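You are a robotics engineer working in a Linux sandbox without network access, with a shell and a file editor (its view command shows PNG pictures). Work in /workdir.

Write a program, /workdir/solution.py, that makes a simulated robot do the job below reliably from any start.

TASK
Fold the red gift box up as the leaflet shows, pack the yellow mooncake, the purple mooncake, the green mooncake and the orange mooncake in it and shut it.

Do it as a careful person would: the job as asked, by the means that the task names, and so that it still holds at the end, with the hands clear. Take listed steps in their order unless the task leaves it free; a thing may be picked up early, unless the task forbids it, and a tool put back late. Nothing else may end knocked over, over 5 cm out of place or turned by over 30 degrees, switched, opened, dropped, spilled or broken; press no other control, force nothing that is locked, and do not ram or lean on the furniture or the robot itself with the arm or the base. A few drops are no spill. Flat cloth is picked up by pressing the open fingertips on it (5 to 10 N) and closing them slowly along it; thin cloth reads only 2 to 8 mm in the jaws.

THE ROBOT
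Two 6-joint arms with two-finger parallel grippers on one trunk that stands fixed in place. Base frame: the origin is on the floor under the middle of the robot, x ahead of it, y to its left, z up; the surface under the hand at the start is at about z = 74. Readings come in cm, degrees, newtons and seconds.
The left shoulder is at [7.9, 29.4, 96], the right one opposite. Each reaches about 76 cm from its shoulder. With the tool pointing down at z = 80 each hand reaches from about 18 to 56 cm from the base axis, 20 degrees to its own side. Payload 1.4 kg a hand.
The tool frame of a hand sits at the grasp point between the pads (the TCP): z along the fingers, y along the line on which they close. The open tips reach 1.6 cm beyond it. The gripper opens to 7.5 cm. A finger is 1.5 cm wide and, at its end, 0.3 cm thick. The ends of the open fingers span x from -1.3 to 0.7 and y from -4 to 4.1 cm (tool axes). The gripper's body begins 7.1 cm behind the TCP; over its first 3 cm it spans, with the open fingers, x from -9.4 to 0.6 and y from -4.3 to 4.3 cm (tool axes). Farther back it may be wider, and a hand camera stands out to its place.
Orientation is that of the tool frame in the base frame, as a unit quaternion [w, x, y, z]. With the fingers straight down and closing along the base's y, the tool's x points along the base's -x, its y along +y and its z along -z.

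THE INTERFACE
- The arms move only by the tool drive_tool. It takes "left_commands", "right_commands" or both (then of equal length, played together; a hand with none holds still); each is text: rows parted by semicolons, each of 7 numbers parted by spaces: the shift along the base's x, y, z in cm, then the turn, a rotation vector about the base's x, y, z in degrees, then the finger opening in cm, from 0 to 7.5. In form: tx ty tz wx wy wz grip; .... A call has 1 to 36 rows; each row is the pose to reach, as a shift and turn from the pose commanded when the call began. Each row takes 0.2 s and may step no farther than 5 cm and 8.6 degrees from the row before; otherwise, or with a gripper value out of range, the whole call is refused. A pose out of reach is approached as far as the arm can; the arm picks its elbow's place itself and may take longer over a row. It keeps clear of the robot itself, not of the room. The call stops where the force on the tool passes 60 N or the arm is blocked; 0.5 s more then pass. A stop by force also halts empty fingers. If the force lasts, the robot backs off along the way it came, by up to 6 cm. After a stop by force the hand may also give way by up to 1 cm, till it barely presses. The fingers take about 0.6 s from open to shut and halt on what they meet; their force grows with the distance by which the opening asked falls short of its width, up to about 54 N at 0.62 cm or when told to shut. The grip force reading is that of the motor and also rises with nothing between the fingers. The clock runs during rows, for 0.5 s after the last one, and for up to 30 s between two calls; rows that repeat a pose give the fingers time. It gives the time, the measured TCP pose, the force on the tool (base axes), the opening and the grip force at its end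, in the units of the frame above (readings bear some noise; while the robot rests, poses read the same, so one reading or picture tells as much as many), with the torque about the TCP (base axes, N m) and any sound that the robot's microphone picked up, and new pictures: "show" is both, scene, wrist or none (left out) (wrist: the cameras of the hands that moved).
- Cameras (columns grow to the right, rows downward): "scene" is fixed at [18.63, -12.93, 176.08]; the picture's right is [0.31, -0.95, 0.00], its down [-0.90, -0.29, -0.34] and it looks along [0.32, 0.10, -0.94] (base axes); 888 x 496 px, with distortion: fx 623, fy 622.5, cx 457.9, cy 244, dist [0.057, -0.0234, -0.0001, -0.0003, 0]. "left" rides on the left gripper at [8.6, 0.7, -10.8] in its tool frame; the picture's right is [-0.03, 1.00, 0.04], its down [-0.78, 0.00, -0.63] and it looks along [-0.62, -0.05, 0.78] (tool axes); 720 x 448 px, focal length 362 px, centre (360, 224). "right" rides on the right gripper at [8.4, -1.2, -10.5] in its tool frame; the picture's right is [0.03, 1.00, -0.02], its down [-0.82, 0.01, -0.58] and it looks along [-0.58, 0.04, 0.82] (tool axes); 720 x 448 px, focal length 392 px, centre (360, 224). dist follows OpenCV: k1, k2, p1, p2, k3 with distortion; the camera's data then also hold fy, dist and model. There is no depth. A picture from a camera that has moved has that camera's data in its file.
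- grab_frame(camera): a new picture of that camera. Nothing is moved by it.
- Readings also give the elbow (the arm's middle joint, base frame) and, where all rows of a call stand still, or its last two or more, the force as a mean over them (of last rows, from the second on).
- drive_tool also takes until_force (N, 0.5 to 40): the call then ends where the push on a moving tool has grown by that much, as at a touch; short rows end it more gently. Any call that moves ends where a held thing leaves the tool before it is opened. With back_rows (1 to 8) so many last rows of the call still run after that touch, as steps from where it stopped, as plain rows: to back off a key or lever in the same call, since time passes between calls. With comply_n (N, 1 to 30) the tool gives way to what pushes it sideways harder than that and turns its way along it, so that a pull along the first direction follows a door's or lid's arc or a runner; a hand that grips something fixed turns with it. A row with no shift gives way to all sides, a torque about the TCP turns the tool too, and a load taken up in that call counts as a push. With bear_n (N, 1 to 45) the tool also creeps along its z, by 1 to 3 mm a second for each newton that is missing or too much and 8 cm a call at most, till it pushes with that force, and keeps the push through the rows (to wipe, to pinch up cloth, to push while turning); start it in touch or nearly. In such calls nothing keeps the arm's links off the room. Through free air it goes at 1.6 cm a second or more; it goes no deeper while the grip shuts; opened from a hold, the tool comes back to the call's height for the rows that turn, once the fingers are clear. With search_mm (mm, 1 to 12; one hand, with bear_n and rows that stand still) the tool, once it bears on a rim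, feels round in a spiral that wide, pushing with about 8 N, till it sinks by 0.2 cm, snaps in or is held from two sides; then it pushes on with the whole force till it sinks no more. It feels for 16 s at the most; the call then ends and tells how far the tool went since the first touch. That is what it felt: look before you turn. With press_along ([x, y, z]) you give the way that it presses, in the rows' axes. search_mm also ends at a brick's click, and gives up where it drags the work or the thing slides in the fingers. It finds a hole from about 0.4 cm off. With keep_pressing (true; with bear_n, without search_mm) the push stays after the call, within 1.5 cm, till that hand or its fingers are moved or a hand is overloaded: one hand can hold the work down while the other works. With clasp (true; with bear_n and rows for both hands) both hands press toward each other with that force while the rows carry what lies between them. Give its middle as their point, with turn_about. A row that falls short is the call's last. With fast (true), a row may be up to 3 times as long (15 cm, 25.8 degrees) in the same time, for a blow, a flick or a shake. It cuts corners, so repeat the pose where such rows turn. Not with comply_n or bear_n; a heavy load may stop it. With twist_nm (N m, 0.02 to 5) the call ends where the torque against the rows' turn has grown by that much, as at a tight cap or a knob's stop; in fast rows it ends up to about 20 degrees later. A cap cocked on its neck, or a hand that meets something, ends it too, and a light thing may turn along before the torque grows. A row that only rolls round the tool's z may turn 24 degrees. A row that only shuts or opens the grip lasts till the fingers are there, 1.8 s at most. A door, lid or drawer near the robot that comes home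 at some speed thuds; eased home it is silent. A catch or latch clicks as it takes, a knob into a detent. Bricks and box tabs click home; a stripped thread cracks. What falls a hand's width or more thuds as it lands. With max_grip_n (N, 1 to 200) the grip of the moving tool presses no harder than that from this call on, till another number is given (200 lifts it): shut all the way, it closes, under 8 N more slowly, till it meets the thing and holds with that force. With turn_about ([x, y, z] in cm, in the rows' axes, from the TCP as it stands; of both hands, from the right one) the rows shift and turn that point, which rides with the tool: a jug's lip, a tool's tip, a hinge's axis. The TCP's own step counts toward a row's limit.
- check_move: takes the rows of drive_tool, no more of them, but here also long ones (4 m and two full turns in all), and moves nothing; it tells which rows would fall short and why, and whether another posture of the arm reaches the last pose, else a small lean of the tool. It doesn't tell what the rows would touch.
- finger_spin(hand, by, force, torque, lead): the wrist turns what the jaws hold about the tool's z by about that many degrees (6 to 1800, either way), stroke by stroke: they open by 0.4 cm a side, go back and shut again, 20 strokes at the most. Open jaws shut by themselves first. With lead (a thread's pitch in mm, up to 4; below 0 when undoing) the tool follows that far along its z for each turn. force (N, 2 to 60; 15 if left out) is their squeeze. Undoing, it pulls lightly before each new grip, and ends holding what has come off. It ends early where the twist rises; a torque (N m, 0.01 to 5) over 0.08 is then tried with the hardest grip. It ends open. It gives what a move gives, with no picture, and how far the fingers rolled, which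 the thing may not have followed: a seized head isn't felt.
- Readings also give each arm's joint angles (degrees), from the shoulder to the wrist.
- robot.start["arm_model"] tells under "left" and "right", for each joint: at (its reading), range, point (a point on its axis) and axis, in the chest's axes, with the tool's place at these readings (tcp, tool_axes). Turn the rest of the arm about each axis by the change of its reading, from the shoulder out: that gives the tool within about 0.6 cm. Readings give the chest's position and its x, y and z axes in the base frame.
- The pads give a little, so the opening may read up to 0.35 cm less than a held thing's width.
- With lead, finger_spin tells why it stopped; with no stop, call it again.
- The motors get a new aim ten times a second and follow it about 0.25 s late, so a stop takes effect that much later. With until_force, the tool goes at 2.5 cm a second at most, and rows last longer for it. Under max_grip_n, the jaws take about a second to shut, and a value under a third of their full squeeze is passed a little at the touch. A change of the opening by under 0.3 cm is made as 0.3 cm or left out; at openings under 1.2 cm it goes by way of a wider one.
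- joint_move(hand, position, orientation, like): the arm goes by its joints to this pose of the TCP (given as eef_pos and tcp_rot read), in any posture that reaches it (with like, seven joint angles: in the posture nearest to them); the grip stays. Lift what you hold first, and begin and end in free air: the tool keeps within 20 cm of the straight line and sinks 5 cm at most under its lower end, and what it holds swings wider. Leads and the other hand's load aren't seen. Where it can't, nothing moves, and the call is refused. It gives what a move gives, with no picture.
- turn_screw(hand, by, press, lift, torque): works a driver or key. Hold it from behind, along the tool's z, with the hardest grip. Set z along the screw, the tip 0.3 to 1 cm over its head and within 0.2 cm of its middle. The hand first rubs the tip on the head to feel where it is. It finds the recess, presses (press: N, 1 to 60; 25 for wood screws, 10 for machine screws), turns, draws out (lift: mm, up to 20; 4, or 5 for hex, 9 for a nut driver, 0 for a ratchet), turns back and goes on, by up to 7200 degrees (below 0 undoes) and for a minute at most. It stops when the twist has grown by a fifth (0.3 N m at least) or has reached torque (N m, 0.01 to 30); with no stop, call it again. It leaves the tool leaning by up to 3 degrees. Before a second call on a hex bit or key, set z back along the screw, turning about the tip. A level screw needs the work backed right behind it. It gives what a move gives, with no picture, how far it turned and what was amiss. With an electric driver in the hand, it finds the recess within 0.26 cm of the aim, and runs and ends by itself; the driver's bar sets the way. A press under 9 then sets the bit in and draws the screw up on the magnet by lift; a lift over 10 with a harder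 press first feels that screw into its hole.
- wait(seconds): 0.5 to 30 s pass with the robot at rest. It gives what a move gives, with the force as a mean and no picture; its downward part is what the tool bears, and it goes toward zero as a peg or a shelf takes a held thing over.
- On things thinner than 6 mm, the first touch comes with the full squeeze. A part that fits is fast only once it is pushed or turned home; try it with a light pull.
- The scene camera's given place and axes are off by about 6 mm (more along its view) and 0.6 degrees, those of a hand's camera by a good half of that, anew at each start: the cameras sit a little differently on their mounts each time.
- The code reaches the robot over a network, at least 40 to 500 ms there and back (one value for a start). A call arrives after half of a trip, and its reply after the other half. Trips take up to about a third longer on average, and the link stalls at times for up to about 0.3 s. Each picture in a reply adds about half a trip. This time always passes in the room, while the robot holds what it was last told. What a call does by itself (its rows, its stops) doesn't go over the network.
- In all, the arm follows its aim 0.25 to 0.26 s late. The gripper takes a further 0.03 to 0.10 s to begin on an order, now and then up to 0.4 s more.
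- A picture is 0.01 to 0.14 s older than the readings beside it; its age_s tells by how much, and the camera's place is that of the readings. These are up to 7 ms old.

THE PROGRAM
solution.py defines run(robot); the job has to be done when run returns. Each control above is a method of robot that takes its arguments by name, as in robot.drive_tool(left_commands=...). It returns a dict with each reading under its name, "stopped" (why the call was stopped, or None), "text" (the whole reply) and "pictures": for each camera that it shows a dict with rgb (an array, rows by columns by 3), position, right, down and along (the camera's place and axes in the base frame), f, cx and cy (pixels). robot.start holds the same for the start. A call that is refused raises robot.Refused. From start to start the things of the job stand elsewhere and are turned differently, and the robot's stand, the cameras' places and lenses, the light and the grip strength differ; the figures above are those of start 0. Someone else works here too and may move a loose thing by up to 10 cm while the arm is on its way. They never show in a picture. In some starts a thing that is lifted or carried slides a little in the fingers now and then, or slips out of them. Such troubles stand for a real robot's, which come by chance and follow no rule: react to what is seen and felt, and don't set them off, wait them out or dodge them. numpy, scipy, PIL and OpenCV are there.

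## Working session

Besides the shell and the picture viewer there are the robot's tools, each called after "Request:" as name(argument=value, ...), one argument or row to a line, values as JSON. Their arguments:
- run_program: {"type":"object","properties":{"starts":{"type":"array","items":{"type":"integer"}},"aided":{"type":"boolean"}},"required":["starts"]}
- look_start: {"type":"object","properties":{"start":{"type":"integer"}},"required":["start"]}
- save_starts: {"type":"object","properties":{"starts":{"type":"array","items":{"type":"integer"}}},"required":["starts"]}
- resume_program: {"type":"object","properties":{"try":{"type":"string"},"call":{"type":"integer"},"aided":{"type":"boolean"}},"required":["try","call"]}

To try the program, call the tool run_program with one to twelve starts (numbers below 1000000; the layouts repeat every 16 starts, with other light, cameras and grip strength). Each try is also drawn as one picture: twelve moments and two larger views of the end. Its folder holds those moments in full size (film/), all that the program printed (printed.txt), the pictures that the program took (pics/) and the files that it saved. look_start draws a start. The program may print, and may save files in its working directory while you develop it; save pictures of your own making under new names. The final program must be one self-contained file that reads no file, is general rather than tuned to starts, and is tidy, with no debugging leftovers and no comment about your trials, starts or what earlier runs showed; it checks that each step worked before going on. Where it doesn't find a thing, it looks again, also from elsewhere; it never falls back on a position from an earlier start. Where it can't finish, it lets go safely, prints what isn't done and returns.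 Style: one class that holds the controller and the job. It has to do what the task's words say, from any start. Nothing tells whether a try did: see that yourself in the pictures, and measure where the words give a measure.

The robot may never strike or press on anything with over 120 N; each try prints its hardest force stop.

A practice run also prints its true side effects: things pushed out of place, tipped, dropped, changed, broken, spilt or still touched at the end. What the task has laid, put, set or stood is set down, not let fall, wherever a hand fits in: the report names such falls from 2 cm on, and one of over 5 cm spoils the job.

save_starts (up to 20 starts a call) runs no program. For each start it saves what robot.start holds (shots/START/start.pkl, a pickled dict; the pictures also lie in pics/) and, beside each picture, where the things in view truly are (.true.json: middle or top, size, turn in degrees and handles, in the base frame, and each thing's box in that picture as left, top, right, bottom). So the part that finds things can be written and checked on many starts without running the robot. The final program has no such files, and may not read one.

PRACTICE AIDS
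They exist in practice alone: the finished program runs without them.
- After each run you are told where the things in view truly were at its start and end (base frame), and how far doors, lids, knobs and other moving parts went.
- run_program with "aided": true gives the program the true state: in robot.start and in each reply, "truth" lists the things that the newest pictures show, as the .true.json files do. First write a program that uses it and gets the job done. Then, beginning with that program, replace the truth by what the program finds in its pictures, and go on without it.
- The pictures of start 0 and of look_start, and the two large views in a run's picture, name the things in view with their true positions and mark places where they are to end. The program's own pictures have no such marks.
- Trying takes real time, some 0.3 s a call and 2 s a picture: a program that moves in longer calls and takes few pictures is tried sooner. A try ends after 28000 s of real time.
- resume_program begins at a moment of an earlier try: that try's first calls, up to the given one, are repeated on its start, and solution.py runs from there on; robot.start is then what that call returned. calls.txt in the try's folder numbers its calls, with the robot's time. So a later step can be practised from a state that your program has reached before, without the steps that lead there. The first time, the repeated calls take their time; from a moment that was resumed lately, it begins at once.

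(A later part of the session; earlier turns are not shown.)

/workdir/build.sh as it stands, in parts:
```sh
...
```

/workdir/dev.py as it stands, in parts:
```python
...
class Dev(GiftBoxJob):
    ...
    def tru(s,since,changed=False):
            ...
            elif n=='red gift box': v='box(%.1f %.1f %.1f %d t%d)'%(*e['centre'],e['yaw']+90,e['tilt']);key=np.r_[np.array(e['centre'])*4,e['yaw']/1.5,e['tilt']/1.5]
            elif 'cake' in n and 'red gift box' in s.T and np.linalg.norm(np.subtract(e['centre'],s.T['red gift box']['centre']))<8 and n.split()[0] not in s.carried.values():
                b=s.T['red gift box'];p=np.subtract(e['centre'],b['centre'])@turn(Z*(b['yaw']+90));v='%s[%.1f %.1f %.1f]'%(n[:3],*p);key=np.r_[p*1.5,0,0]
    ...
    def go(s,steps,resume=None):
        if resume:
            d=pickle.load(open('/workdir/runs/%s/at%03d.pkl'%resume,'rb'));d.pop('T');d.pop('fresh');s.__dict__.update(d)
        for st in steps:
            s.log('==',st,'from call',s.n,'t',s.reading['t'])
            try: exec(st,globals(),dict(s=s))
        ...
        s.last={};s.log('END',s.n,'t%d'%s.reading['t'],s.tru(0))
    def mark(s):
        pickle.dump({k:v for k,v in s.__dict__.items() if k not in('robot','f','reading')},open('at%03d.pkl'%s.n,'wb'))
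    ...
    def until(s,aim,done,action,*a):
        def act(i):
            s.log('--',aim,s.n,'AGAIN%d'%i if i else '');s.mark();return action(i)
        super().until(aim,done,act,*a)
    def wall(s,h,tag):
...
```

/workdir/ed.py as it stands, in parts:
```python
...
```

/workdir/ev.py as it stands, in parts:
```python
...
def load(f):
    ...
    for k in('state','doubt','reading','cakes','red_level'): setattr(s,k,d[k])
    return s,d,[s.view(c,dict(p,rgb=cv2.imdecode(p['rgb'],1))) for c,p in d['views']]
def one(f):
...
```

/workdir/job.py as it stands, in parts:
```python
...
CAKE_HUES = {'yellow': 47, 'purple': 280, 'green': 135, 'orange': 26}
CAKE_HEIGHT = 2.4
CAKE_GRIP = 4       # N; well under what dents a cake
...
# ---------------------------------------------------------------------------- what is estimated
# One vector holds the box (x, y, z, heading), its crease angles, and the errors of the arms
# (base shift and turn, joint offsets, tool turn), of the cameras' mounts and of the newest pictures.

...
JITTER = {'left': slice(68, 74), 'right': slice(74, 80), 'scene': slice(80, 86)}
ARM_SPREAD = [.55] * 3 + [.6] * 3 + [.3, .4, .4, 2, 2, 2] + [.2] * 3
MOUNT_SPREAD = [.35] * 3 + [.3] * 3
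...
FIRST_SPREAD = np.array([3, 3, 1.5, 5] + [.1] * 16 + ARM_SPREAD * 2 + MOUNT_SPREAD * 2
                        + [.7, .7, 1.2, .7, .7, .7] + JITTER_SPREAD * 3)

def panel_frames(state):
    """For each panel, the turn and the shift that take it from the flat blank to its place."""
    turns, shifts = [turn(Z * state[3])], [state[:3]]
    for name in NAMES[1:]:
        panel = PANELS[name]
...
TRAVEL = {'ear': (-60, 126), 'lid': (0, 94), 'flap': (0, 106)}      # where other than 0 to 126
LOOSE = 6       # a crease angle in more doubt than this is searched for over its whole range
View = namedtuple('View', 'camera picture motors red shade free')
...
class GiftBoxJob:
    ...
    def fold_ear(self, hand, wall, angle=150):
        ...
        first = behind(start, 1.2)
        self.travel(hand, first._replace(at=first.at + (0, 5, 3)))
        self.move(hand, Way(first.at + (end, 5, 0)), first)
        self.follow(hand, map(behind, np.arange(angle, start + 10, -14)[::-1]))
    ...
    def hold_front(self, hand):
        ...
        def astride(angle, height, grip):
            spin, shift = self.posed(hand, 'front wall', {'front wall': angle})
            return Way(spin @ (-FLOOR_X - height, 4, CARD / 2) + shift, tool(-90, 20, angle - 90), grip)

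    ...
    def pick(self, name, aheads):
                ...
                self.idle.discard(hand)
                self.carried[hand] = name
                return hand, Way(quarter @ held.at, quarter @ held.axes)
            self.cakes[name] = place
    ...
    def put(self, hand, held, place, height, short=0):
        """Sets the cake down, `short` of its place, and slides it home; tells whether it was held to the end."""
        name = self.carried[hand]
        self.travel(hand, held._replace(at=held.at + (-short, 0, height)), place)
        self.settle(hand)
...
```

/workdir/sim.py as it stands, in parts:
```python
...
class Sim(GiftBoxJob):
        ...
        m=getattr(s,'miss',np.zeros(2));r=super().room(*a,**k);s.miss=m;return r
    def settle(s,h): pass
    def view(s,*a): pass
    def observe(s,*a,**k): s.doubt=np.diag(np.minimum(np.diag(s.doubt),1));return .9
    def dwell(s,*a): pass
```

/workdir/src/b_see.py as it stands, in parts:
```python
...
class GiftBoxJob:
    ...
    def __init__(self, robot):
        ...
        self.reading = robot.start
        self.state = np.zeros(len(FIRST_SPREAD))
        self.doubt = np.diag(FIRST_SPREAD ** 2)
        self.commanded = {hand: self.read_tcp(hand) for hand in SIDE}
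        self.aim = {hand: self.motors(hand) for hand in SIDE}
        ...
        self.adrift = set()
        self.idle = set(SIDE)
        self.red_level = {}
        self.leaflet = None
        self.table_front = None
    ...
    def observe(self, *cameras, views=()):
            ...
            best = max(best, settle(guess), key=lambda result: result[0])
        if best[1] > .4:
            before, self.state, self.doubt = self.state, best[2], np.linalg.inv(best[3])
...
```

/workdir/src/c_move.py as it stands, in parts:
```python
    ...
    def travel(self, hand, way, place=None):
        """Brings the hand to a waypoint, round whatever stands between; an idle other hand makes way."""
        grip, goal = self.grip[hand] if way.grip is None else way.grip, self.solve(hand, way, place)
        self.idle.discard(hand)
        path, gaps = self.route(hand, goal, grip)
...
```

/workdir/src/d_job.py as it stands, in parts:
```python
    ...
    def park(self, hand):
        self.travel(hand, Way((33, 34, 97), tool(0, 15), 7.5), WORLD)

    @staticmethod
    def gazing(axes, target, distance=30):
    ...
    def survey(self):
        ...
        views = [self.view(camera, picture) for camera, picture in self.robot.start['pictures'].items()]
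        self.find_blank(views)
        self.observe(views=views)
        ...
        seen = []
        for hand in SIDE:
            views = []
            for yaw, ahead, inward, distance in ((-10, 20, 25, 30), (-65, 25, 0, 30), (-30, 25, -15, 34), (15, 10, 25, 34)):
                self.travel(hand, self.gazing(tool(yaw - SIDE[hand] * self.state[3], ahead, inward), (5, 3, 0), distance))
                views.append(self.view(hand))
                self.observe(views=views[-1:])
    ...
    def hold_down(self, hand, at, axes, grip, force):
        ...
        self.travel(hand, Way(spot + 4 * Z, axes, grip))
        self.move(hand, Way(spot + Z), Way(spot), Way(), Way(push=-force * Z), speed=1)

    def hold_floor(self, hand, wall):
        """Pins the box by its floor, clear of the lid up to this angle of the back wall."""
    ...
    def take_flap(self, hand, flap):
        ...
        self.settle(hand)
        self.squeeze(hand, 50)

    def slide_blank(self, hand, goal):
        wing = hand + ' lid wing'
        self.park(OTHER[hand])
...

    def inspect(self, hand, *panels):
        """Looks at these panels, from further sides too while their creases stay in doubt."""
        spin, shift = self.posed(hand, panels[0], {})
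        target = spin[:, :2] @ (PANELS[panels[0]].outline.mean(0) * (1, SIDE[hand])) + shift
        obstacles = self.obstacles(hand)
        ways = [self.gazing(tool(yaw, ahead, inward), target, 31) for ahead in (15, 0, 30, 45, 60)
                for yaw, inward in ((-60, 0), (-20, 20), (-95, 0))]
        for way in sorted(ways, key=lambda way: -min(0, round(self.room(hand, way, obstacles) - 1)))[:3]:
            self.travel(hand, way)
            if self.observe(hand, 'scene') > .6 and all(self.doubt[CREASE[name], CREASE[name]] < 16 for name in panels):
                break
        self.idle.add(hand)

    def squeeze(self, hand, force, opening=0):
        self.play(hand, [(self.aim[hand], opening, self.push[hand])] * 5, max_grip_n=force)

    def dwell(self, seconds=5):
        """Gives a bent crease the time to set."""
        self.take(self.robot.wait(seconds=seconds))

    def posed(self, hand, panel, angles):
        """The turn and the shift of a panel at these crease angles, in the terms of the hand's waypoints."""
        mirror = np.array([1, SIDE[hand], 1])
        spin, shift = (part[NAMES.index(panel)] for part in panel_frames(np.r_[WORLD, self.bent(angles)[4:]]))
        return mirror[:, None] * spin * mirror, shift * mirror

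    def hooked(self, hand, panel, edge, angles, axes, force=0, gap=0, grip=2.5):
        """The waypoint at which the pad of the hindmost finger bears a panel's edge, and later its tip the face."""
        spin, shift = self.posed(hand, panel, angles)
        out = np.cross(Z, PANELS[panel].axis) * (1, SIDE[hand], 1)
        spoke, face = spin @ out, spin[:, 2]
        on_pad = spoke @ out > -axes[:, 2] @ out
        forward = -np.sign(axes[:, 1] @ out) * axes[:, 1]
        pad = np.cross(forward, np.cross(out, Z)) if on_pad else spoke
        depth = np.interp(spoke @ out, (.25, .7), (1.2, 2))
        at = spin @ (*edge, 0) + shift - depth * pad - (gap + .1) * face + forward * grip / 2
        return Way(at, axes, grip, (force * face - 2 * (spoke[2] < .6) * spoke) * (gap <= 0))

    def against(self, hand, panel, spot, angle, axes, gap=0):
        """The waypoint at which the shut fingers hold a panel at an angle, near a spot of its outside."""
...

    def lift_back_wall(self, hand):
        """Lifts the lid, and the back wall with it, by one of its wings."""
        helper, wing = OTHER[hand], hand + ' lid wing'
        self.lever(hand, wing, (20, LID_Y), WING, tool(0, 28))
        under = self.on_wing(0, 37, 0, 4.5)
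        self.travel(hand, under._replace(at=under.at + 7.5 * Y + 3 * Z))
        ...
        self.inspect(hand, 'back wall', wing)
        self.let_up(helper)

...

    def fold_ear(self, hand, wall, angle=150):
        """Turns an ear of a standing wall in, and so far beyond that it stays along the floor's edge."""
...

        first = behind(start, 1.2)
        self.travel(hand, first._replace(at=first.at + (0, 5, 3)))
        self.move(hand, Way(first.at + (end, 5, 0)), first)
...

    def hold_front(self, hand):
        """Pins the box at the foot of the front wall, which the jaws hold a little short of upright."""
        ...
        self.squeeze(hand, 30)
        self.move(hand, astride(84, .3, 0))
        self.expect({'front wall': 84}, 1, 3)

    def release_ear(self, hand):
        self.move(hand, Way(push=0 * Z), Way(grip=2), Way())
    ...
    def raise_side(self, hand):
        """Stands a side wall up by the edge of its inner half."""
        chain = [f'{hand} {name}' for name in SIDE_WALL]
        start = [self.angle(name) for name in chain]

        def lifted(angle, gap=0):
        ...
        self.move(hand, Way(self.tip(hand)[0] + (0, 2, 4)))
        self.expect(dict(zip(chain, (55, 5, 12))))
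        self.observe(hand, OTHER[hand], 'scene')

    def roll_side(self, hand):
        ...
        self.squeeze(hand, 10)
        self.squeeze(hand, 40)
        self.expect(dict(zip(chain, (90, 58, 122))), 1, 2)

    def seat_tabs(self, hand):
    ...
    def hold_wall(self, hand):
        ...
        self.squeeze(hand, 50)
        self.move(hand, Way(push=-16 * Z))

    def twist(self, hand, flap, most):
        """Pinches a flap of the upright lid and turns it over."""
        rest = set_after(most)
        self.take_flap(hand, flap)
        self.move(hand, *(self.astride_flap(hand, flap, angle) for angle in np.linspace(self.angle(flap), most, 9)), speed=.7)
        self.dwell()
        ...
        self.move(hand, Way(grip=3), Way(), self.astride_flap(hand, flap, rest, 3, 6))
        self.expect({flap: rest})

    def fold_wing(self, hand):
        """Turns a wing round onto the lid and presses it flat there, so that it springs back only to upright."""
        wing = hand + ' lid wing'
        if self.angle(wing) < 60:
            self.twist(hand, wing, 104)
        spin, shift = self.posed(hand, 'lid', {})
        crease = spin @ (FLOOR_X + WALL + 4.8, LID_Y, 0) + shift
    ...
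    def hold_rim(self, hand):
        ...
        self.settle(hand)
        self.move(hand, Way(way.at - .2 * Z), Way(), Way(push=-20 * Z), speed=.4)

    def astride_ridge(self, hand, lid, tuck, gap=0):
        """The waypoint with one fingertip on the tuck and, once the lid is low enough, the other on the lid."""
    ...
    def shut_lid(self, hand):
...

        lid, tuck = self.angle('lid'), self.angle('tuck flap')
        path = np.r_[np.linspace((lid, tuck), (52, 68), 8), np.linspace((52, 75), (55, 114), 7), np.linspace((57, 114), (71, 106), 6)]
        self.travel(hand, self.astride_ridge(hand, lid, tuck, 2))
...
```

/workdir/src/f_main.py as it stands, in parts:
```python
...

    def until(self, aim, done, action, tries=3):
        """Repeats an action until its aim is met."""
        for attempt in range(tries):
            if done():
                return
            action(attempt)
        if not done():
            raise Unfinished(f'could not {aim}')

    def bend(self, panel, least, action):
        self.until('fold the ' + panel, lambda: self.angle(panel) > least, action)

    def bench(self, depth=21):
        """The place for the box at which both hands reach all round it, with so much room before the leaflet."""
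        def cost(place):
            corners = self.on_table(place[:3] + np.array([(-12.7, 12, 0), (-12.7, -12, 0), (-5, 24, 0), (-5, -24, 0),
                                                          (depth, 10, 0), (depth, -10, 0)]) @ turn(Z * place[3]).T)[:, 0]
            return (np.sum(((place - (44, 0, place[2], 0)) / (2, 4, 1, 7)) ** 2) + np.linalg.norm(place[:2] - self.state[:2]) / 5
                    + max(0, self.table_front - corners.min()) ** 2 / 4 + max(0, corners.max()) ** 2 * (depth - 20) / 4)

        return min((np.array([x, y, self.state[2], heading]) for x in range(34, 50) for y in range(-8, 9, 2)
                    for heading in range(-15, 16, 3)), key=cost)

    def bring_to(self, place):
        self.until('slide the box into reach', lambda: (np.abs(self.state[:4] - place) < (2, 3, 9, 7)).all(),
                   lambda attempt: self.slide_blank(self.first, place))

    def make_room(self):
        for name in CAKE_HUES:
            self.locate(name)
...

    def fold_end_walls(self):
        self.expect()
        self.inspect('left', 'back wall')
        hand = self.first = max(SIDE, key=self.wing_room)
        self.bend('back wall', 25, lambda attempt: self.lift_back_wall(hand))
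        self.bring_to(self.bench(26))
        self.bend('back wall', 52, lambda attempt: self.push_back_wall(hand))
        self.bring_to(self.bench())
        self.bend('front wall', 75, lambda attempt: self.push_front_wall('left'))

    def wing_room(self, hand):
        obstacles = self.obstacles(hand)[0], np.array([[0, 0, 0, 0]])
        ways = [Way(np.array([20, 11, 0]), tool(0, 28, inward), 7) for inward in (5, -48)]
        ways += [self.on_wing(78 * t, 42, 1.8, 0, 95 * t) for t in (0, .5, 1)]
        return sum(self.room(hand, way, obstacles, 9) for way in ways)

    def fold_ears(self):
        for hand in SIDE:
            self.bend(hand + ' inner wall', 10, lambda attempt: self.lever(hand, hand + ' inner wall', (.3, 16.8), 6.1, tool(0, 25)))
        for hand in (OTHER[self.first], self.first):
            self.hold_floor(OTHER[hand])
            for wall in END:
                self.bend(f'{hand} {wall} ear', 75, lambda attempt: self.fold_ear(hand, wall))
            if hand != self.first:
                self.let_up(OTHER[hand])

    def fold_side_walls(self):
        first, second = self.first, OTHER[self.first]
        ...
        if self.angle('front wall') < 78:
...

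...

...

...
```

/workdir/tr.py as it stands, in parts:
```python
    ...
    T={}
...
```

View /workdir/v/m.png

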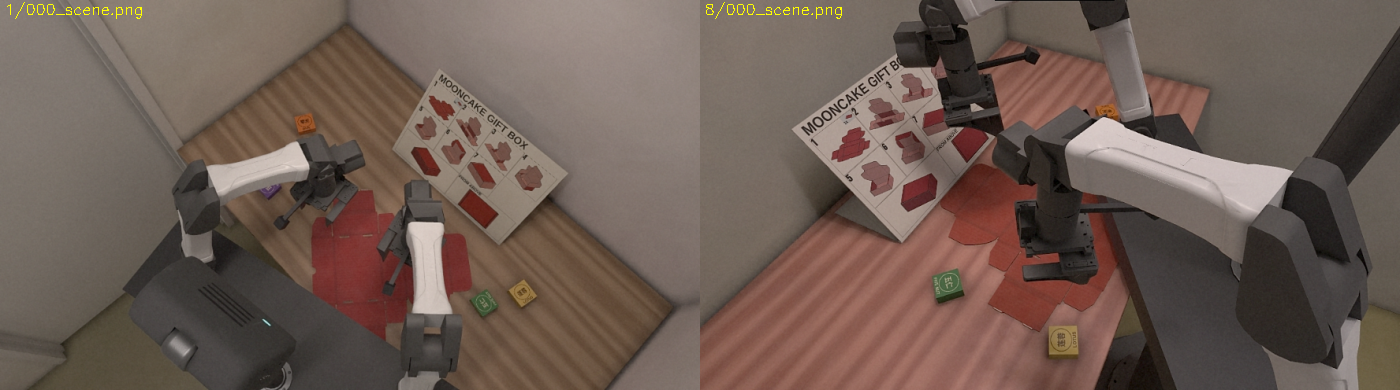

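```bash
cd /workdir && python3 - <<'EOF'
from ed import *
import re
# state: rock
rep('a',"+ [.7, .7, 1.2, .7, .7, .7] + JITTER_SPREAD * 3)","+ [.7, .7, 1.2, .7, .7, .7] + JITTER_SPREAD * 3 + [.01])")
rep('a',"ARM_SPREAD = ","ROCK = 86\nARM_SPREAD = ")
rep('a',"""# One vector holds the box (x, y, z, heading), its crease angles, and the errors of the arms
# (base shift and turn, joint offsets, tool turn), of the cameras' mounts and of the newest pictures.""",
"""# One vector holds the box (x, y, z, heading), its crease angles, the errors of the arms (base shift
# and turn, joint offsets, tool turn), of the cameras' mounts and of the newest pictures, and
# last how far the box has rocked back onto its back wall.""")
rep('a',"    turns, shifts = [turn(Z * state[3])], [state[:3]]\n","    heading, rock = turn(Z * state[3]), turn(Y * state[ROCK])\n    turns, shifts = [heading @ rock], [state[:3] + heading @ (X - rock @ X) * FLOOR_X]\n")
rep('a',"CAKE_HEIGHT = 2.4","TABLE = 74\nCAKE_HEIGHT = 2.4")
rep('b',"        self.state = np.zeros(len(FIRST_SPREAD))\n","        self.state = np.zeros(len(FIRST_SPREAD))\n        self.state[2] = TABLE\n")
rep('b',"        self.idle = set(SIDE)\n","        self.idle = set(SIDE)\n        self.holding = set()\n")
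fn('b','find_blank','''
    def find_blank(self, views, headings):
        """A first guess of where the box lies, from the views laid out on the table top."""
        ground = np.stack(np.meshgrid(np.arange(-30., 120), np.arange(-90., 90), self.state[2] + CARD, indexing='ij'), -1)[:, :, 0]
        plan = 0
        for view in views:
            pose = self.camera_pose(self.state, view)
            ahead = (ground - pose[0]) @ pose[1][:, 2] > 3
            plan = plan + sample((view.red + .4) * view.free, project(view.picture, pose, ground)) * ahead
        ray, matches = self.state[:3] - pose[0], []
        for heading in headings:
            shape = np.zeros((75, 75), np.float32)
            for panel, spin, shift in zip(PANELS.values(), *panel_frames(np.r_[0, 0, 0, heading, self.state[4:]])):
                corners = panel.outline @ spin[:, :2].T + shift
                corners = (corners - corners[:, 2:] * ray / ray[2])[:, 1::-1] + 37
                cv2.fillConvexPoly(shape, (corners * 16).astype(np.int32), 1, shift=4)
            shape = 1.5 * shape - .5 * cv2.dilate(shape, np.ones((7, 7)))
            _, score, _, (column, row) = cv2.minMaxLoc(cv2.matchTemplate(plan, shape, cv2.TM_CCORR))
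            matches.append((score, *ground[row + 37, column + 37, :2], heading))
        self.forget([0, 1, 3], max(matches)[1:], FIRST_SPREAD[[0, 1, 3]])
''')
rep('d',"self.find_blank(views)","self.find_blank(views, range(-180, 180, 3))")
rep('c',"""        grip, goal = self.grip[hand] if way.grip is None else way.grip, self.solve(hand, way, place)
""","""        if hand in self.holding:
            self.let_go(hand)
        grip, goal = self.grip[hand] if way.grip is None else way.grip, self.solve(hand, way, place)
""")
rep('d',"Way(push=-force * Z), speed=1)\n","Way(push=-force * Z), speed=1)\n        self.holding.add(hand)\n")
fn('d','let_go','')
fn('d','release_ear','')
fn('d','let_up','''
    def let_go(self, hand):
        """Eases the push, opens the jaws a little and draws the hand up and back."""
        at, axes = self.tip(hand)
        opening = max(self.width(hand), min(self.width(hand) + 2, 2.6))
        self.holding.discard(hand)
        self.move(hand, Way(push=0 * Z), Way(grip=opening), Way(), Way(at - 3 * axes[:, 2] + 5 * Z))
        self.idle.add(hand)
''')
fn('d','inspect','''
    def inspect(self, hand, *panels):
        """Looks at these panels, from further sides too while their creases stay in doubt."""
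        spin, shift = self.posed(hand, panels[0], {})
        target = spin[:, :2] @ (PANELS[panels[0]].outline.mean(0) * (1, SIDE[hand])) + shift
        distance, aheads = 32, (15, 0, 30, 45, 60)
        if target[2] > 6:
            target, distance, aheads = np.array([3, 1, min(target[2], 11)]), 37, (40, 25, 55)
        for yaw, inward in ((-60, 0), (-20, 20), (-95, 0)):
            self.travel(hand, self.roomiest(hand, [self.gazing(tool(yaw, ahead, inward), target, distance) for ahead in aheads]))
            self.idle.add(hand)
            if self.observe(hand, 'scene') < SURE:
                self.refind()
            elif all(self.doubt[CREASE[name], CREASE[name]] < 16 for name in panels):
                break

    def refind(self):
        """Searches for a box that is not as expected, and sets it down again if it has rocked back."""
        for hand in list(self.idle):
            self.park(hand)
        view, state, doubt, results = self.view('scene'), self.state, self.doubt, []
        for rock in (0, self.angle('back wall')):
            self.state, self.doubt = np.r_[state[:ROCK], rock], doubt.copy()
            self.find_blank([view], state[3] + np.arange(-45, 46, 3))
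            self.expect({name: self.angle(name) for name in CREASE if abs(self.angle(name)) > 8 and name not in self.locked})
            results.append((self.observe(views=[view]), self.state, self.doubt))
        share, self.state, self.doubt = max(results, key=lambda result: result[0])
        if share < SURE:
            self.state, self.doubt = state, doubt
            raise Unfinished('the box is not to be made out')
        if self.state[ROCK] > 10:
            arc = [Way(FLOOR_X * X + turn(Y * rock) @ (-7, 3, CARD), tool(-70, 25, 15), 0)
                   for rock in np.linspace(self.state[ROCK] + 20, 0, 9)]
            self.travel('left', arc[0])
            self.move('left', *arc, speed=.6)
            self.state[ROCK] = 0
            self.let_go('left')
            self.expect(slide=2)
''')
rep('b',"if best[1] > .4:","if best[1] > SURE:")
rep('a',"LOOSE = 6 ","SURE = .5       # the share of the expected outline that has to be found\nLOOSE = 6 ")
rep('d',"""        self.lever(hand, wing, (20, LID_Y), WING, tool(0, 28))
""","""        if self.angle(wing) < 15:
            self.lever(hand, wing, (20, LID_Y), WING, tool(0, 28))
""")
rep('d',"    def lift_back_wall(self, hand):",'''    def on_side_flap(self, slope, out, grip):
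        way = self.on_wing(0, slope, out, grip)
        return way._replace(at=way.at + (-19, FLOOR_Y + WALL + WALL_TOP - LID_Y, 0))

    def bend_side_flap(self, hand):
        flap = hand + ' inner wall'
        self.bend(flap, 10, lambda: self.lever(hand, flap, (.3, FLOOR_Y + WALL + WALL_TOP), FLAP - WALL - WALL_TOP, tool(0, 25)))

    def drag_blank(self, hand, goal):
        """Draws the flat blank to a place by the end of a side flap."""
        self.bend_side_flap(hand)
        under = self.on_side_flap(37, 0, 4.5)
        self.travel(hand, under._replace(at=under.at + 8 * Y + 3 * Z))
        self.move(hand, Way(under.at + 7.5 * Y + .4 * Z), speed=.7)
        self.settle(hand)
        self.move(hand, Way(under.at + 3.8 * Y + .4 * Z), Way(self.on_side_flap(37, 0, 1.5).at + 3.6 * Y + .6 * Z, grip=1.5),
                  self.on_side_flap(37, 3.6, CARD), speed=.5)
        self.squeeze(hand, 50)
        self.slide_box(hand, self.state[:4] - 2.5 * np.r_[turn(Z * self.leaflet[3]) @ X, 0])
        self.slide_box(hand, goal)
        self.move(hand, self.on_side_flap(37, 4, 2.5), Way(), Way(self.tip(hand)[0] + (0, 4, 1.5)))
        self.inspect(hand, 'back wall')

    def lift_back_wall(self, hand):''')
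rep('d',"""        first = behind(start, 1.2)
        self.travel(hand, first._replace""","""        self.steady(hand, self.hold_front, ear)
        first = behind(start, 1.2)
        self.travel(hand, first._replace""")
rep('d',"    def fold_ear(self,",'''    def steady(self, hand, hold, panel):
        """Has the other hand take hold of the box, unless it has one, and looks how the panel lies then."""
        if OTHER[hand] not in self.holding:
            self.expect()
            self.inspect(hand, panel)
            hold(OTHER[hand])
            self.expect()
            self.inspect(hand, panel)

    def fold_ear(self,''')
rep('d',"""        self.squeeze(hand, 50)
        self.lower_ear(hand, 72)
        self.inspect(OTHER[hand], OTHER[hand] + ' outer wall')
""","""        self.squeeze(hand, 50)
        self.holding.add(hand)
        self.lower_ear(hand, 72)
""")
rep('d',"""        self.move(hand, astride(84, .3, 0))
""","""        self.move(hand, astride(84, .3, 0), Way(push=-force * Z))
        self.holding.add(hand)
""")
rep('d',"def hold_front(self, hand):","def hold_front(self, hand, force=18):")
rep('d',"        self.move(hand, Way(push=-16 * Z))\n","        self.move(hand, Way(push=-16 * Z))\n        self.holding.add(hand)\n")
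rep('d',"Way(push=-20 * Z), speed=.4)\n","Way(push=-20 * Z), speed=.4)\n        self.holding.add(hand)\n")
rep('d',"        self.squeeze(hand, 40)\n        self.expect(dict(zip(chain, (90, 58","        self.squeeze(hand, 40)\n        self.holding.add(hand)\n        self.expect(dict(zip(chain, (90, 58")
rep('d',"""        \"\"\"Stands a side wall up by the edge of its inner half.\"\"\"
        chain = [f'{hand} {name}' for name in SIDE_WALL]
""","""        \"\"\"Stands a side wall up by the edge of its inner half.\"\"\"
        chain = [f'{hand} {name}' for name in SIDE_WALL]
        self.steady(hand, self.hold_wall if self.locked else self.hold_front, chain[2])
""")
rep('d',"""        self.expect(dict(zip(chain, (55, 5, 12))))
        self.observe(hand, OTHER[hand], 'scene')""","""        self.expect({chain[0]: 55, chain[2]: 20})
        self.inspect(hand, chain[0], chain[2])""")
rep('d',"""        rest = set_after(most)
        self.take_flap""","""        rest = set_after(most)
        self.steady(hand, self.hold_wall, 'lid')
        self.take_flap""")
rep('d',"        self.expect({flap: rest})\n","        self.expect({flap: rest})\n        self.inspect(hand, flap, 'lid')\n")
rep('d',"""        if self.angle(wing) < 60:
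            self.twist(hand, wing, 104)
""","""        self.bend(wing, 45, lambda: self.twist(hand, wing, 104))
        self.steady(hand, self.hold_wall, 'lid')
""")
rep('d',"""        lid, tuck = self.angle('lid'), self.angle('tuck flap')
""","""        self.steady(hand, self.hold_rim, 'lid')
        lid, tuck = self.angle('lid'), self.angle('tuck flap')
""")
s=open('src/d_job.py').read().replace('self.let_up(','self.let_go(');open('src/d_job.py','w').write(s)
s=open('src/f_main.py').read().replace('lambda attempt:','lambda:');open('src/f_main.py','w').write(s)
fn('f','until','''
    def until(self, aim, done, action, tries=3):
        """Repeats an action until its aim is met; after a mishap the hands let go and the box is found anew."""
        for _ in range(tries):
            if done():
                return
            try:
                action()
            except Unfinished as trouble:
                print(f'Trying again to {aim}, as {trouble}.')
                self.clear_hands()
                self.refind()
                self.inspect(self.first, 'back wall')
        if not done():
            raise Unfinished(f'I could not {aim}')

    def clear_hands(self):
        for hand in SIDE:
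            if hand in self.carried:
                self.put(hand, *self.carried[hand][1:], 4)
            if hand not in self.idle:
                self.let_go(hand)
        for hand in SIDE:
            self.park(hand)

    def release(self):
        for hand in list(self.holding):
            self.let_go(hand)
''')
rep('d',"tool(0, 15), 7.5), WORLD)\n","tool(0, 15), 7.5), WORLD)\n        self.idle.add(hand)\n")
rep('e',"""                self.carried[hand] = name
""","""                self.carried[hand] = name, held, place
""")
rep('e',"name = self.carried[hand]\n","name = self.carried[hand][0]\n")
fn('f','fold_end_walls','''
    def fold_end_walls(self):
        self.expect()
        self.inspect(self.nearer_hand(self.state), 'back wall')
        if max(map(self.wing_room, SIDE)) < 4:
            place = self.bench(32)
            hand = max(SIDE, key=lambda hand: self.side_room(hand, place))
            self.bring_to(place, lambda: self.drag_blank(hand, place), 2)
        hand = self.first = max(SIDE, key=self.wing_room)
        self.bend('back wall', 25, lambda: self.lift_back_wall(hand))
        for depth in (26, 21):
            place = self.bench(depth)
            self.bring_to(place, lambda: self.slide_blank(hand, place))
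            self.bend('back wall', 50, lambda: self.push_back_wall(hand))
        self.bend('front wall', 70, lambda: self.push_front_wall('left'))

    def side_room(self, hand, place):
        obstacles = self.obstacles(hand)[0], np.zeros((1, 4))
        return sum(self.room(hand, self.on_side_flap(37, 3.6, 4), obstacles, 9, at) for at in (None, place))
''')
fn('f','bring_to','''
    def bring_to(self, place, slide, slack=1):
        self.until('slide the box into reach', lambda: (np.abs(self.state[:4] - place) / slack < (2, 3, 9, 7)).all(), slide)
''')
rep('f',"range(34, 50)","range(32, 50)")
fn('f','fold_ears','''
    def fold_ears(self):
        for hand in SIDE:
            self.bend_side_flap(hand)
        for hand in (OTHER[self.first], self.first):
            for wall in END:
                self.bend(f'{hand} {wall} ear', 75, lambda: self.fold_ear(hand, wall))
''')
fn('f','fold_side_walls','''
    def fold_side_walls(self):
        for hand in (self.first, OTHER[self.first]):
            self.until(f'lock the {hand} wall', lambda: hand + ' inner wall' in self.locked, lambda: self.fold_side(hand))
        self.let_go(self.first)
        self.slide_box(hand, np.array([44.5, 0, self.state[2], 0]))
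        self.release()
        self.expect({'lid': 0}, spread=5)
        self.inspect(self.first, 'lid')
''')
fn('f','roll_sides','''
    def fold_side(self, hand):
        helper, wall = OTHER[hand], hand + ' outer wall'
        self.expect()
        self.inspect(hand, wall)
        self.bend(wall, 35, lambda: self.raise_side(hand))
        if hand == self.first:
            self.release()
        self.steady(hand, self.hold_wall if self.locked else self.hold_ear, wall)
        self.roll_side(hand)
        if hand == self.first:
            self.let_go(helper)
            self.expect({'back wall': 83}, 1, 3)
            self.inspect(helper, 'front wall')
            self.hold_front(helper, 0)
        self.latch(hand)
        if hand == self.first:
            self.let_go(helper)
            self.move(hand, Way(push=-18 * Z))
''')
fn('f','fold_lid_flaps','''
    def fold_lid_flaps(self):
        self.bend('tuck flap', 48, lambda: self.twist('left', 'tuck flap', 116))
        for hand in SIDE:
            self.bend(hand + ' lid wing', 86, lambda: self.fold_wing(hand))
        self.release()
''')
fn('f','close_box','''
    def close_box(self):
        self.shut_lid('left')
        self.release()
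''')
rep('f',"""        for hand in SIDE:
            self.park(hand)


def run""","""        self.clear_hands()


def run""")
rep('dev.py',"""        def act(i):
            s.log('--',aim,s.n,'AGAIN%d'%i if i else '');s.mark();return action(i)
""","""        k=[]
        def act():
            s.log('--',aim,s.n,'AGAIN%d'%len(k) if k else '');s.mark();k.append(1)
            try: return action()
            except Unfinished as e: s.log('NOTE',s.n,str(e)[:90]);raise
""")
rep('dev.py',"    def mark(s):","    def refind(s):\n        s.log('NOTE refind',s.n);super().refind()\n    def mark(s):")
rep('dev.py',"not in s.carried.values()","not in [c[0] for c in s.carried.values()]")
rep('dev.py',"s.__dict__.update(d)\n","s.__dict__.update(d)\n            if len(s.state)<87: s.state=np.r_[s.state,0];s.doubt=np.pad(s.doubt,(0,1));s.doubt[-1,-1]=1e-4\n")
rep('ev.py',"    return s,d,","    if len(s.state)<87: s.state=np.r_[s.state,0];s.doubt=np.pad(s.doubt,(0,1));s.doubt[-1,-1]=1e-4\n    return s,d,")
rep('sim.py',"    def dwell(s,*a): pass","    def dwell(s,*a): s.clicks=1")
EOF
sh build.sh; sed -i 's/try: s.fold_end_walls()/try: s.fold_end_walls();s.fold_ears();s.fold_side_walls();s.fold_lid_flaps();s.close_box()/' t20.py; python3 t20.py 1 8 3 2>&1 | cut -c1-150 | grep -v '[lr] table:-\?0.[0-9]$' | uniq| head -90
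```

```text
## 1 [ 30.5  -1.2  73.1 -54. ] [ 62.  -10.   73.1 -12.7] [3, -18] [39.   4.  73.1 -9. ] [42.   0.  73.1  0. ]
    bring_to>drag_blank l  miss 0.9cm 17deg
    lift_back_wall l  miss 0.0cm 8deg
    bring_to>slide_blank l  miss 0.8cm 15deg
    push_back_wall l  miss 0.5cm 10deg
    fold_ears>fold_ear>travel r leaf:-3.5
    fold_ears>fold_ear r leaf:-4.6
    fold_ears>fold_ear>follow r leaf:-2.8
    fold_side_walls>fold_side>hold_front r arm:0.2
    fold_side_walls>fold_side>hold_front r arm:0.3
    fold_side_walls>fold_side>hold_front>squeeze r arm:0.3
    fold_side_walls>fold_side>latch>seat_tabs l arm:-0.3
    fold_side_walls>fold_side>latch>seat_tabs l arm:-0.4
    fold_side_walls>fold_side>latch>seat_tabs l arm:0.1
    fold_lid_flaps>twist l  miss 0.0cm 6deg
    fold_lid_flaps>fold_wing>twist>take_flap r leaf:0.3
## 8 [ 23.3 -22.5  73.6 -40. ] [ 46.  -42.   73.6 -38.9] [-14, -15] [44.  -2.  73.6 -3. ] [44.  -2.  73.6 -3. ]
    lift_back_wall>lever l  miss 0.1cm 13deg
    lift_back_wall l  miss 0.0cm 8deg
    bring_to>slide_blank>slide_box l  miss 0.0cm 6deg
    bring_to>slide_blank l  miss 0.0cm 6deg
    push_back_wall l  miss 0.0cm 6deg
    fold_ears>fold_ear>travel r leaf:-7.6
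    fold_ears>fold_ear r leaf:-8.1
    fold_ears>fold_ear>follow r leaf:-3.8
    fold_ears>fold_ear>follow r leaf:-1.4
    fold_side_walls>fold_side>latch>seat_tabs l arm:-0.1
    fold_side_walls>fold_side>latch>seat_tabs l arm:-0.2
    fold_lid_flaps>twist l  miss 0.0cm 5deg
    fold_lid_flaps>fold_wing>twist>take_flap>travel r leaf:-2.2
    fold_lid_flaps>fold_wing>twist>take_flap r leaf:-1.4
## 3 [41.1 -5.2 74.8  3. ] [ 76.  -10.   74.8  -0.5] [4, 7] [44.  -2.  74.8  0. ] [44.  -2.  74.8  0. ]
    lift_back_wall>lever r  miss 0.0cm 6deg
    lift_back_wall r  miss 0.0cm 6deg
    fold_side_walls>fold_side>hold_front l arm:0.2
    fold_side_walls>fold_side>hold_front l arm:0.3
    fold_side_walls>fold_side>latch>seat_tabs r arm:-0.3
    fold_side_walls>fold_side>latch>seat_tabs r arm:-0.4
    fold_side_walls>fold_side>latch>seat_tabs r arm:0.1
```

```bash
cd /workdir && cat > t23.py <<'EOF'
import os;os.environ['OMP_NUM_THREADS']=os.environ['OPENBLAS_NUM_THREADS']='1'
from sim import *
import sys,pickle
from multiprocessing import Pool
def summary(s):
    o={}
    for w in s.warn:
        p=w.split()[0].split('>');k=[x for x in p if x not in('travel','follow','steer','squeeze','until','bend','steady','hold_down','latch','let_go','slide_box')][-1]+':'+w.split()[1]
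        for n,v in re.findall(r'(trunk|leaf|arm):(\S+)',w):
            if float(v)<(-.6 if n=='arm' else 0): o[k,n]=min(o.get((k,n),9),float(v))
        m=re.search(r'miss (\S+)cm (\d+)',w)
        if m and (int(m[2])>7 if p[-1]!='travel' else int(m[2])>25): o[k,'deg']=max(o.get((k,'deg'),0),int(m[2]))
    return ' | '.join('%s %s%s'%(*k,v) for k,v in o.items())
def one(p):
    s=Sim((p[0],p[1],74,p[2]),bw=58,llw=25);s.leaflet[0]=110;s.slide_box=lambda *a:0
    try: s.push_front_wall('left');s.fold_ears();s.fold_side_walls();s.fold_lid_flaps();s.close_box()
    except Unfinished as e: return str(p)+' EXC '+str(e)
    return str(p)+' '+summary(s)
if __name__=='__main__':
    for l in Pool(2).map(one,[(44,0,0),(41,0,0),(38,0,0),(47,0,0),(44,6,0),(44,12,0),(44,0,10),(44,0,-10),(41,0,-10),(41,6,-10),(41,-6,-10),(41,-6,-18),(41,6,10),(41,6,18),(41,12,0),(41,12,10)],1): print(l[:420])
EOF
python3 t23.py
```

```text
(44, 0, 0) 
(41, 0, 0) seat_tabs:l arm-1.1
(38, 0, 0) hold_front:r arm-1.0 | seat_tabs:r arm-0.8 | seat_tabs:l arm-1.7 | twist:l deg9
(47, 0, 0) 
(44, 6, 0) 
(44, 12, 0) 
(44, 0, 10) fold_ear:r deg10 | twist:l deg8
(44, 0, -10) fold_ear:l deg10
(41, 0, -10) twist:r arm-0.9
(41, 6, -10) fold_ear:r trunk-0.3 | twist:r arm-1.1
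(41, -6, -10) seat_tabs:l arm-0.8
(41, -6, -18) fold_ear:l deg13 | twist:r arm-1.2 | shut_lid:l deg10
(41, 6, 10) seat_tabs:l arm-1.1 | twist:l deg10
(41, 6, 18) fold_ear:r deg13 | seat_tabs:l arm-1.1 | twist:l deg12 | twist:l arm-1.2
(41, 12, 0) fold_wing:l deg10
(41, 12, 10) twist:l deg8
```

```bash
cd /workdir && python3 - <<'EOF'
from ed import *
fn('f','bench','''
    def bench(self, depth=19):
        """The place for the box at which both hands reach all round it, with so much room before the leaflet."""
        def cost(place):
            corners = self.on_table(place[:3] + np.array([(-12.7, 12, 0), (-12.7, -12, 0), (-5, 24, 0), (-5, -24, 0),
                                                          (depth, 10, 0), (depth, -10, 0)]) @ turn(Z * place[3]).T)[:, 0]
            return (np.sum(((place - (44, 0, place[2], 0)) / (2, 5, 1, 7)) ** 2) + np.linalg.norm(place[:2] - self.state[:2]) / 5
                    + max(0, self.table_front - corners.min()) ** 2 / 4 + max(0, corners.max()) ** 2 * 2)

        def cramp(place):
            gaps = [self.clearance(hand, self.solve(hand, behind, place), 0, obstacles)[-1] for hand in SIDE]
            return cost(place) + (depth < 30) * max(0, .5 - min(gaps)) ** 2

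        behind, obstacles = Way(np.array([11, 17.2, 2]), tool(0, 0, 55)), self.obstacles('left')
        places = [np.array([x, y, self.state[2], heading]) for x in range(32, 49) for y in range(-12, 13, 2)
                  for heading in range(-15, 16, 3)]
        return min(sorted(places, key=cost)[:600], key=cramp)
''')
rep('f',"for depth in (26, 21):","for depth in (26, 19):")
rep('d',"first.at + (0, 5, 3)","first.at + (0, 4, 3)")
rep('d',"Way(first.at + (end, 5, 0))","Way(first.at + ((0, 3.6, 0) if end > 0 else (-1, 5, 0)))")
rep('d',"(-FLOOR_X - height, 4, CARD / 2)","(-FLOOR_X - height, 4.8, CARD / 2)")
rep('f',"self.slide_box(hand, np.array([44.5, 0, self.state[2], 0]))","self.slide_box(hand, self.bench())")
EOF
sh build.sh; cat > t20.py <<'EOF'
from t23 import *
def one(i):
    T=tr.truth(i);b=T['red gift box'];s=Sim((*b['centre'][:2],b['centre'][2]-.15,wrap(b['yaw']+90)))
    s.leaflet=pickle.load(open('leaf.pkl','rb'))[i];s.leaflet[2]=s.state[2]
    s.table_front=s.on_table(s.obstacles('left')[0].data)[:,0].min()-1
    o='%d %s '%(i,[s.bench(d)[[0,1,3]].astype(int).tolist() for d in(32,26,19)])
    try: s.fold_end_walls();s.fold_ears();s.fold_side_walls();s.fold_lid_flaps();s.close_box()
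    except Unfinished as e: o+='EXC %s '%e
    return o+summary(s)
for l in Pool(2).map(one,list(map(int,sys.argv[1:])) or range(16),1): print(l[:400])
EOF
time python3 t20.py
```

```text
0 [[40, 2, 0], [44, 2, 0], [44, 2, 0]] lift_back_wall:l deg8 | fold_side_walls:r deg23
1 [[35, 10, -12], [39, 6, -9], [42, -2, -9]] drag_blank:l deg17 | push_back_wall:l deg8 | park:r deg26 | fold_side_walls:r deg26 | twist:r arm-0.7
2 [[36, -12, 9], [40, -8, 6], [42, 2, 12]] lift_back_wall:r deg8 | push_back_wall:r deg9 | fold_side_walls:l deg26 | twist:l arm-0.7
3 [[44, -2, 0], [44, -2, 0], [44, -2, 0]] fold_side_walls:l deg23
4 [[38, 6, -6], [42, 2, -3], [43, 0, -3]] lift_back_wall:l deg12 | fold_side_walls:r deg23
5 [[39, 4, -9], [43, 0, -3], [43, -2, -3]] lever:l deg9 | fold_side_walls:r deg23
6 [[45, 2, 0], [45, 2, 0], [45, 2, 0]] inspect:l deg26 | lift_back_wall:l deg15 | park:r deg26 | fold_side_walls:r deg26
7 [[45, 4, 0], [45, 4, 0], [45, 4, 0]] inspect:l deg26 | lift_back_wall:l deg10 | park:r deg26 | fold_side_walls:r deg26
8 [[43, 4, -6], [44, 4, -15], [44, 4, -15]] inspect:r deg32 | park:r deg32 | lever:l deg10 | slide_blank:l deg19 | push_back_wall:l deg26 | fold_ear:l deg16 | fold_side_walls:r deg28 | take_flap:l deg14 | twist:l deg14 | fold_wing:l deg10 | twist:r arm-0.7 | shut_lid:l deg13
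9 [[39, -2, 6], [43, 2, 0], [43, 2, 0]] lift_back_wall:l deg14 | push_back_wall:l leaf-0.3 | fold_side_walls:r deg23
10 [[42, -2, 0], [44, 0, 0], [44, 0, 0]] lever:l deg13 | lift_back_wall:l deg12 | fold_side_walls:r deg23
11 [[44, 2, 0], [44, 2, 0], [44, 2, 0]] lever:l deg8 | lift_back_wall:l deg9 | fold_side_walls:r deg24
12 [[42, 0, -6], [44, -2, 0], [44, -2, 0]] lift_back_wall:r deg12 | fold_side_walls:l deg23
13 [[34, -2, 3], [39, 0, 3], [44, 4, 3]] lever:r deg16 | fold_side_walls:l deg23
14 [[43, 2, 0], [44, 2, 0], [44, 2, 0]] lift_back_wall:l deg14 | fold_side_walls:r deg23
15 [[33, -4, 3], [38, -2, 0], [44, -2, 0]] lever:l deg8 | lift_back_wall:l deg10 | fold_ear:r leaf-0.7 | fold_side_walls:r deg21
real	1m14.940s
user	2m27.477s
sys	0m0.112s
```

```bash
cd /workdir && python3 - <<'EOF'
from ed import *
rep('f',"""            corners = self.on_table(place[:3] + np.array([(-12.7, 12, 0), (-12.7, -12, 0), (-5, 24, 0), (-5, -24, 0),
                                                          (depth, 10, 0), (depth, -10, 0)]) @ turn(Z * place[3]).T)[:, 0]
""","""            corners = self.on_table(place[:3] + spots @ turn(Z * place[3])[:, :2].T)[:, 0]
""")
rep('f',"""        behind, obstacles = Way(""","""        spots = np.array([(x, k * y) for x, y in ((-8, 10), (depth, 10)) for k in (1, -1)]
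                         + [(-2, 24 * k) for hand, k in SIDE.items() if self.angle(hand + ' inner wall') < 10])
        behind, obstacles = Way(""")
rep('sim.py',"    def settle(s,h): pass","    def bench(s,*a):\n        r=super().bench(*a);s.miss=np.zeros(2);s.__dict__.setdefault('B',[]).append(r[[0,1,3]].astype(int).tolist());return r\n    def settle(s,h): pass")
rep('t20.py',"o='%d %s '%(i,[s.bench(d)[[0,1,3]].astype(int).tolist() for d in(32,26,19)])","o='%d '%i")
rep('t20.py',"o+summary","o+str(s.B)+summary")
EOF
sh build.sh; python3 t20.py 1 6 8 15; grep -n 'MEAS\|==' runs/096_start10/log.txt | cut -c1-120; ls runs/096_start10/pics | tr '\n' ' '
```

```text
1 [[35, 10, -12], [39, 8, -6], [42, 4, -9], [42, 4, -9]]drag_blank:l deg17 | push_back_wall:l deg8 | twist:r arm-0.7
6 [[44, 2, 0], [44, 2, 0], [44, 2, 0]]lift_back_wall:l deg15
8 [[43, 4, -3], [44, 6, 3], [44, 6, 3], [44, 6, 3]]lever:l deg10 | push_back_wall:l deg8 | fold_ear:r leaf-3.6
15 [[38, -2, 0], [44, -2, 0], [44, -2, 0]]lever:l deg8 | lift_back_wall:l deg10 | fold_ear:r leaf-0.7
1:== s.survey() from call 0 t 0.0
26:== s.make_room() from call 24 t 37.6
28:  27 MEAS ora d0.9 0.73 err 0.1,1.1 y0 sz0.0 h18
32:  35 MEAS pur d0.8 0.72 err 0.8,0.7 y1 sz0.1 h277
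34:  38 MEAS gre d0.9 0.67 err 0.2,0.9 y0 sz0.0 h106
36:  41 MEAS gre d9.3 NONE
39:  47 MEAS gre d5.3 NONE
42:  52 MEAS yel d13.6 NONE
48:  67 MEAS gre d7.4 NONE
51:  73 MEAS ora d14.9 NONE
53:  76 MEAS gre d10.0 NONE
56:  81 MEAS yel d25.6 NONE
58:  83 MEAS yel d16.1 NONE
61:  89 MEAS gre d8.4 NONE
000_left.json 000_left.png 000_right.json 000_right.png 000_scene.json 000_scene.png 004_left.json 004_left.png 006_left.json 006_left.png 009_left.json 009_left.png 011_left.json 011_left.png 014_left.json 014_left.png 018_right.json 018_right.png 020_right.json 020_right.png 023_right.json 023_right.png 025_right.json 025_right.png 028_right.json 028_right.png 030_scene.json 030_scene.png 031_scene.json 031_scene.png 033_left.json 033_left.png 034_scene.json 034_scene.png 036_left.json 036_left.png 037_scene.json 037_scene.png 039_right.json 039_right.png 041_right.json 041_right.png 043_scene.json 043_scene.png 045_left.json 045_left.png 046_scene.json 046_scene.png 048_left.json 048_left.png 049_scene.json 049_scene.png 051_left.json 051_left.png 052_scene.json 052_scene.png 054_left.json 054_left.png 055_scene.json 055_scene.png 057_right.json 057_right.png 059_right.json 059_right.png 060_scene.json 060_scene.png 062_left.json 062_left.png 063_scene.json 063_scene.png 065_right.json 065_right.png 066_scene.json 066_scene.png 068_left.json 068_left.png 069_scene.json 069_scene.png 071_right.json 071_right.png 072_scene.json 072_scene.png 074_left.json 074_left.png 075_scene.json 075_scene.png 077_left.json 077_left.png 078_scene.json 078_scene.png 080_left.json 080_left.png 081_scene.json 081_scene.png 083_left.json 083_left.png 084_scene.json 084_scene.png 086_right.json 086_right.png 089_right.json 089_right.png 091_right.json 091_right.png 092_scene.json 092_scene.png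 094_left.json 094_left.png 095_scene.json 095_scene.png 097_left.json 097_left.png 098_scene.json 098_scene.png 100_right.json 100_right.png 101_scene.json 101_scene.png 
```

```bash
cd /workdir/runs/096_start10/pics && python3 /workdir/mont.py 2 700 $PWD/031_scene.png $PWD/033_left.png $PWD/041_right.png $PWD/045_left.png 2>&1 | tail -1; cd /workdir; python3 mont.py 2 700 runs/096_start10/pics/{031_scene,033_left,041_right,045_left}.png; cat t13.py
```

```text
from job import *
from tr import *
import time,sys
np.set_printoptions(suppress=True,linewidth=220,precision=0)
class R: pass
for i in range(24):
    T=truth(i);r=R();r.start=start(i);s=GiftBoxJob(r)
    V=[s.view(c,p) for c,p in r.start['pictures'].items()]
    b=T['red gift box'];s.state[:4]=*b['centre'],b['yaw']+90;s.state[2]-=.15
    s.find_leaflet(V);o=[]
    for v in V:
      for q in s.squares(v,np.array([40,0,s.state[2]]),70,.35,[5.3],range(0,90,15)):
        l=(q.place[:3]-s.leaflet[:3])@turn(Z*s.leaflet[3])
        if not(-50<l[0]<0 and abs(l[1])<60): continue
        d,n=min((np.linalg.norm(q[1][:2]-e['centre'][:2]),k) for k,e in T.items() if 'cake' in k)
        o.append('%s%s %.1f h%d'%(v.camera[0]*(v.camera!='scene'),n[0].upper() if d<4 else '?%d,%d'%tuple(l[:2]),q[0],q[3]))
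    print(i,'%d %d %d'%tuple(s.leaflet[[0,1,3]]),'|'.join(o))
```

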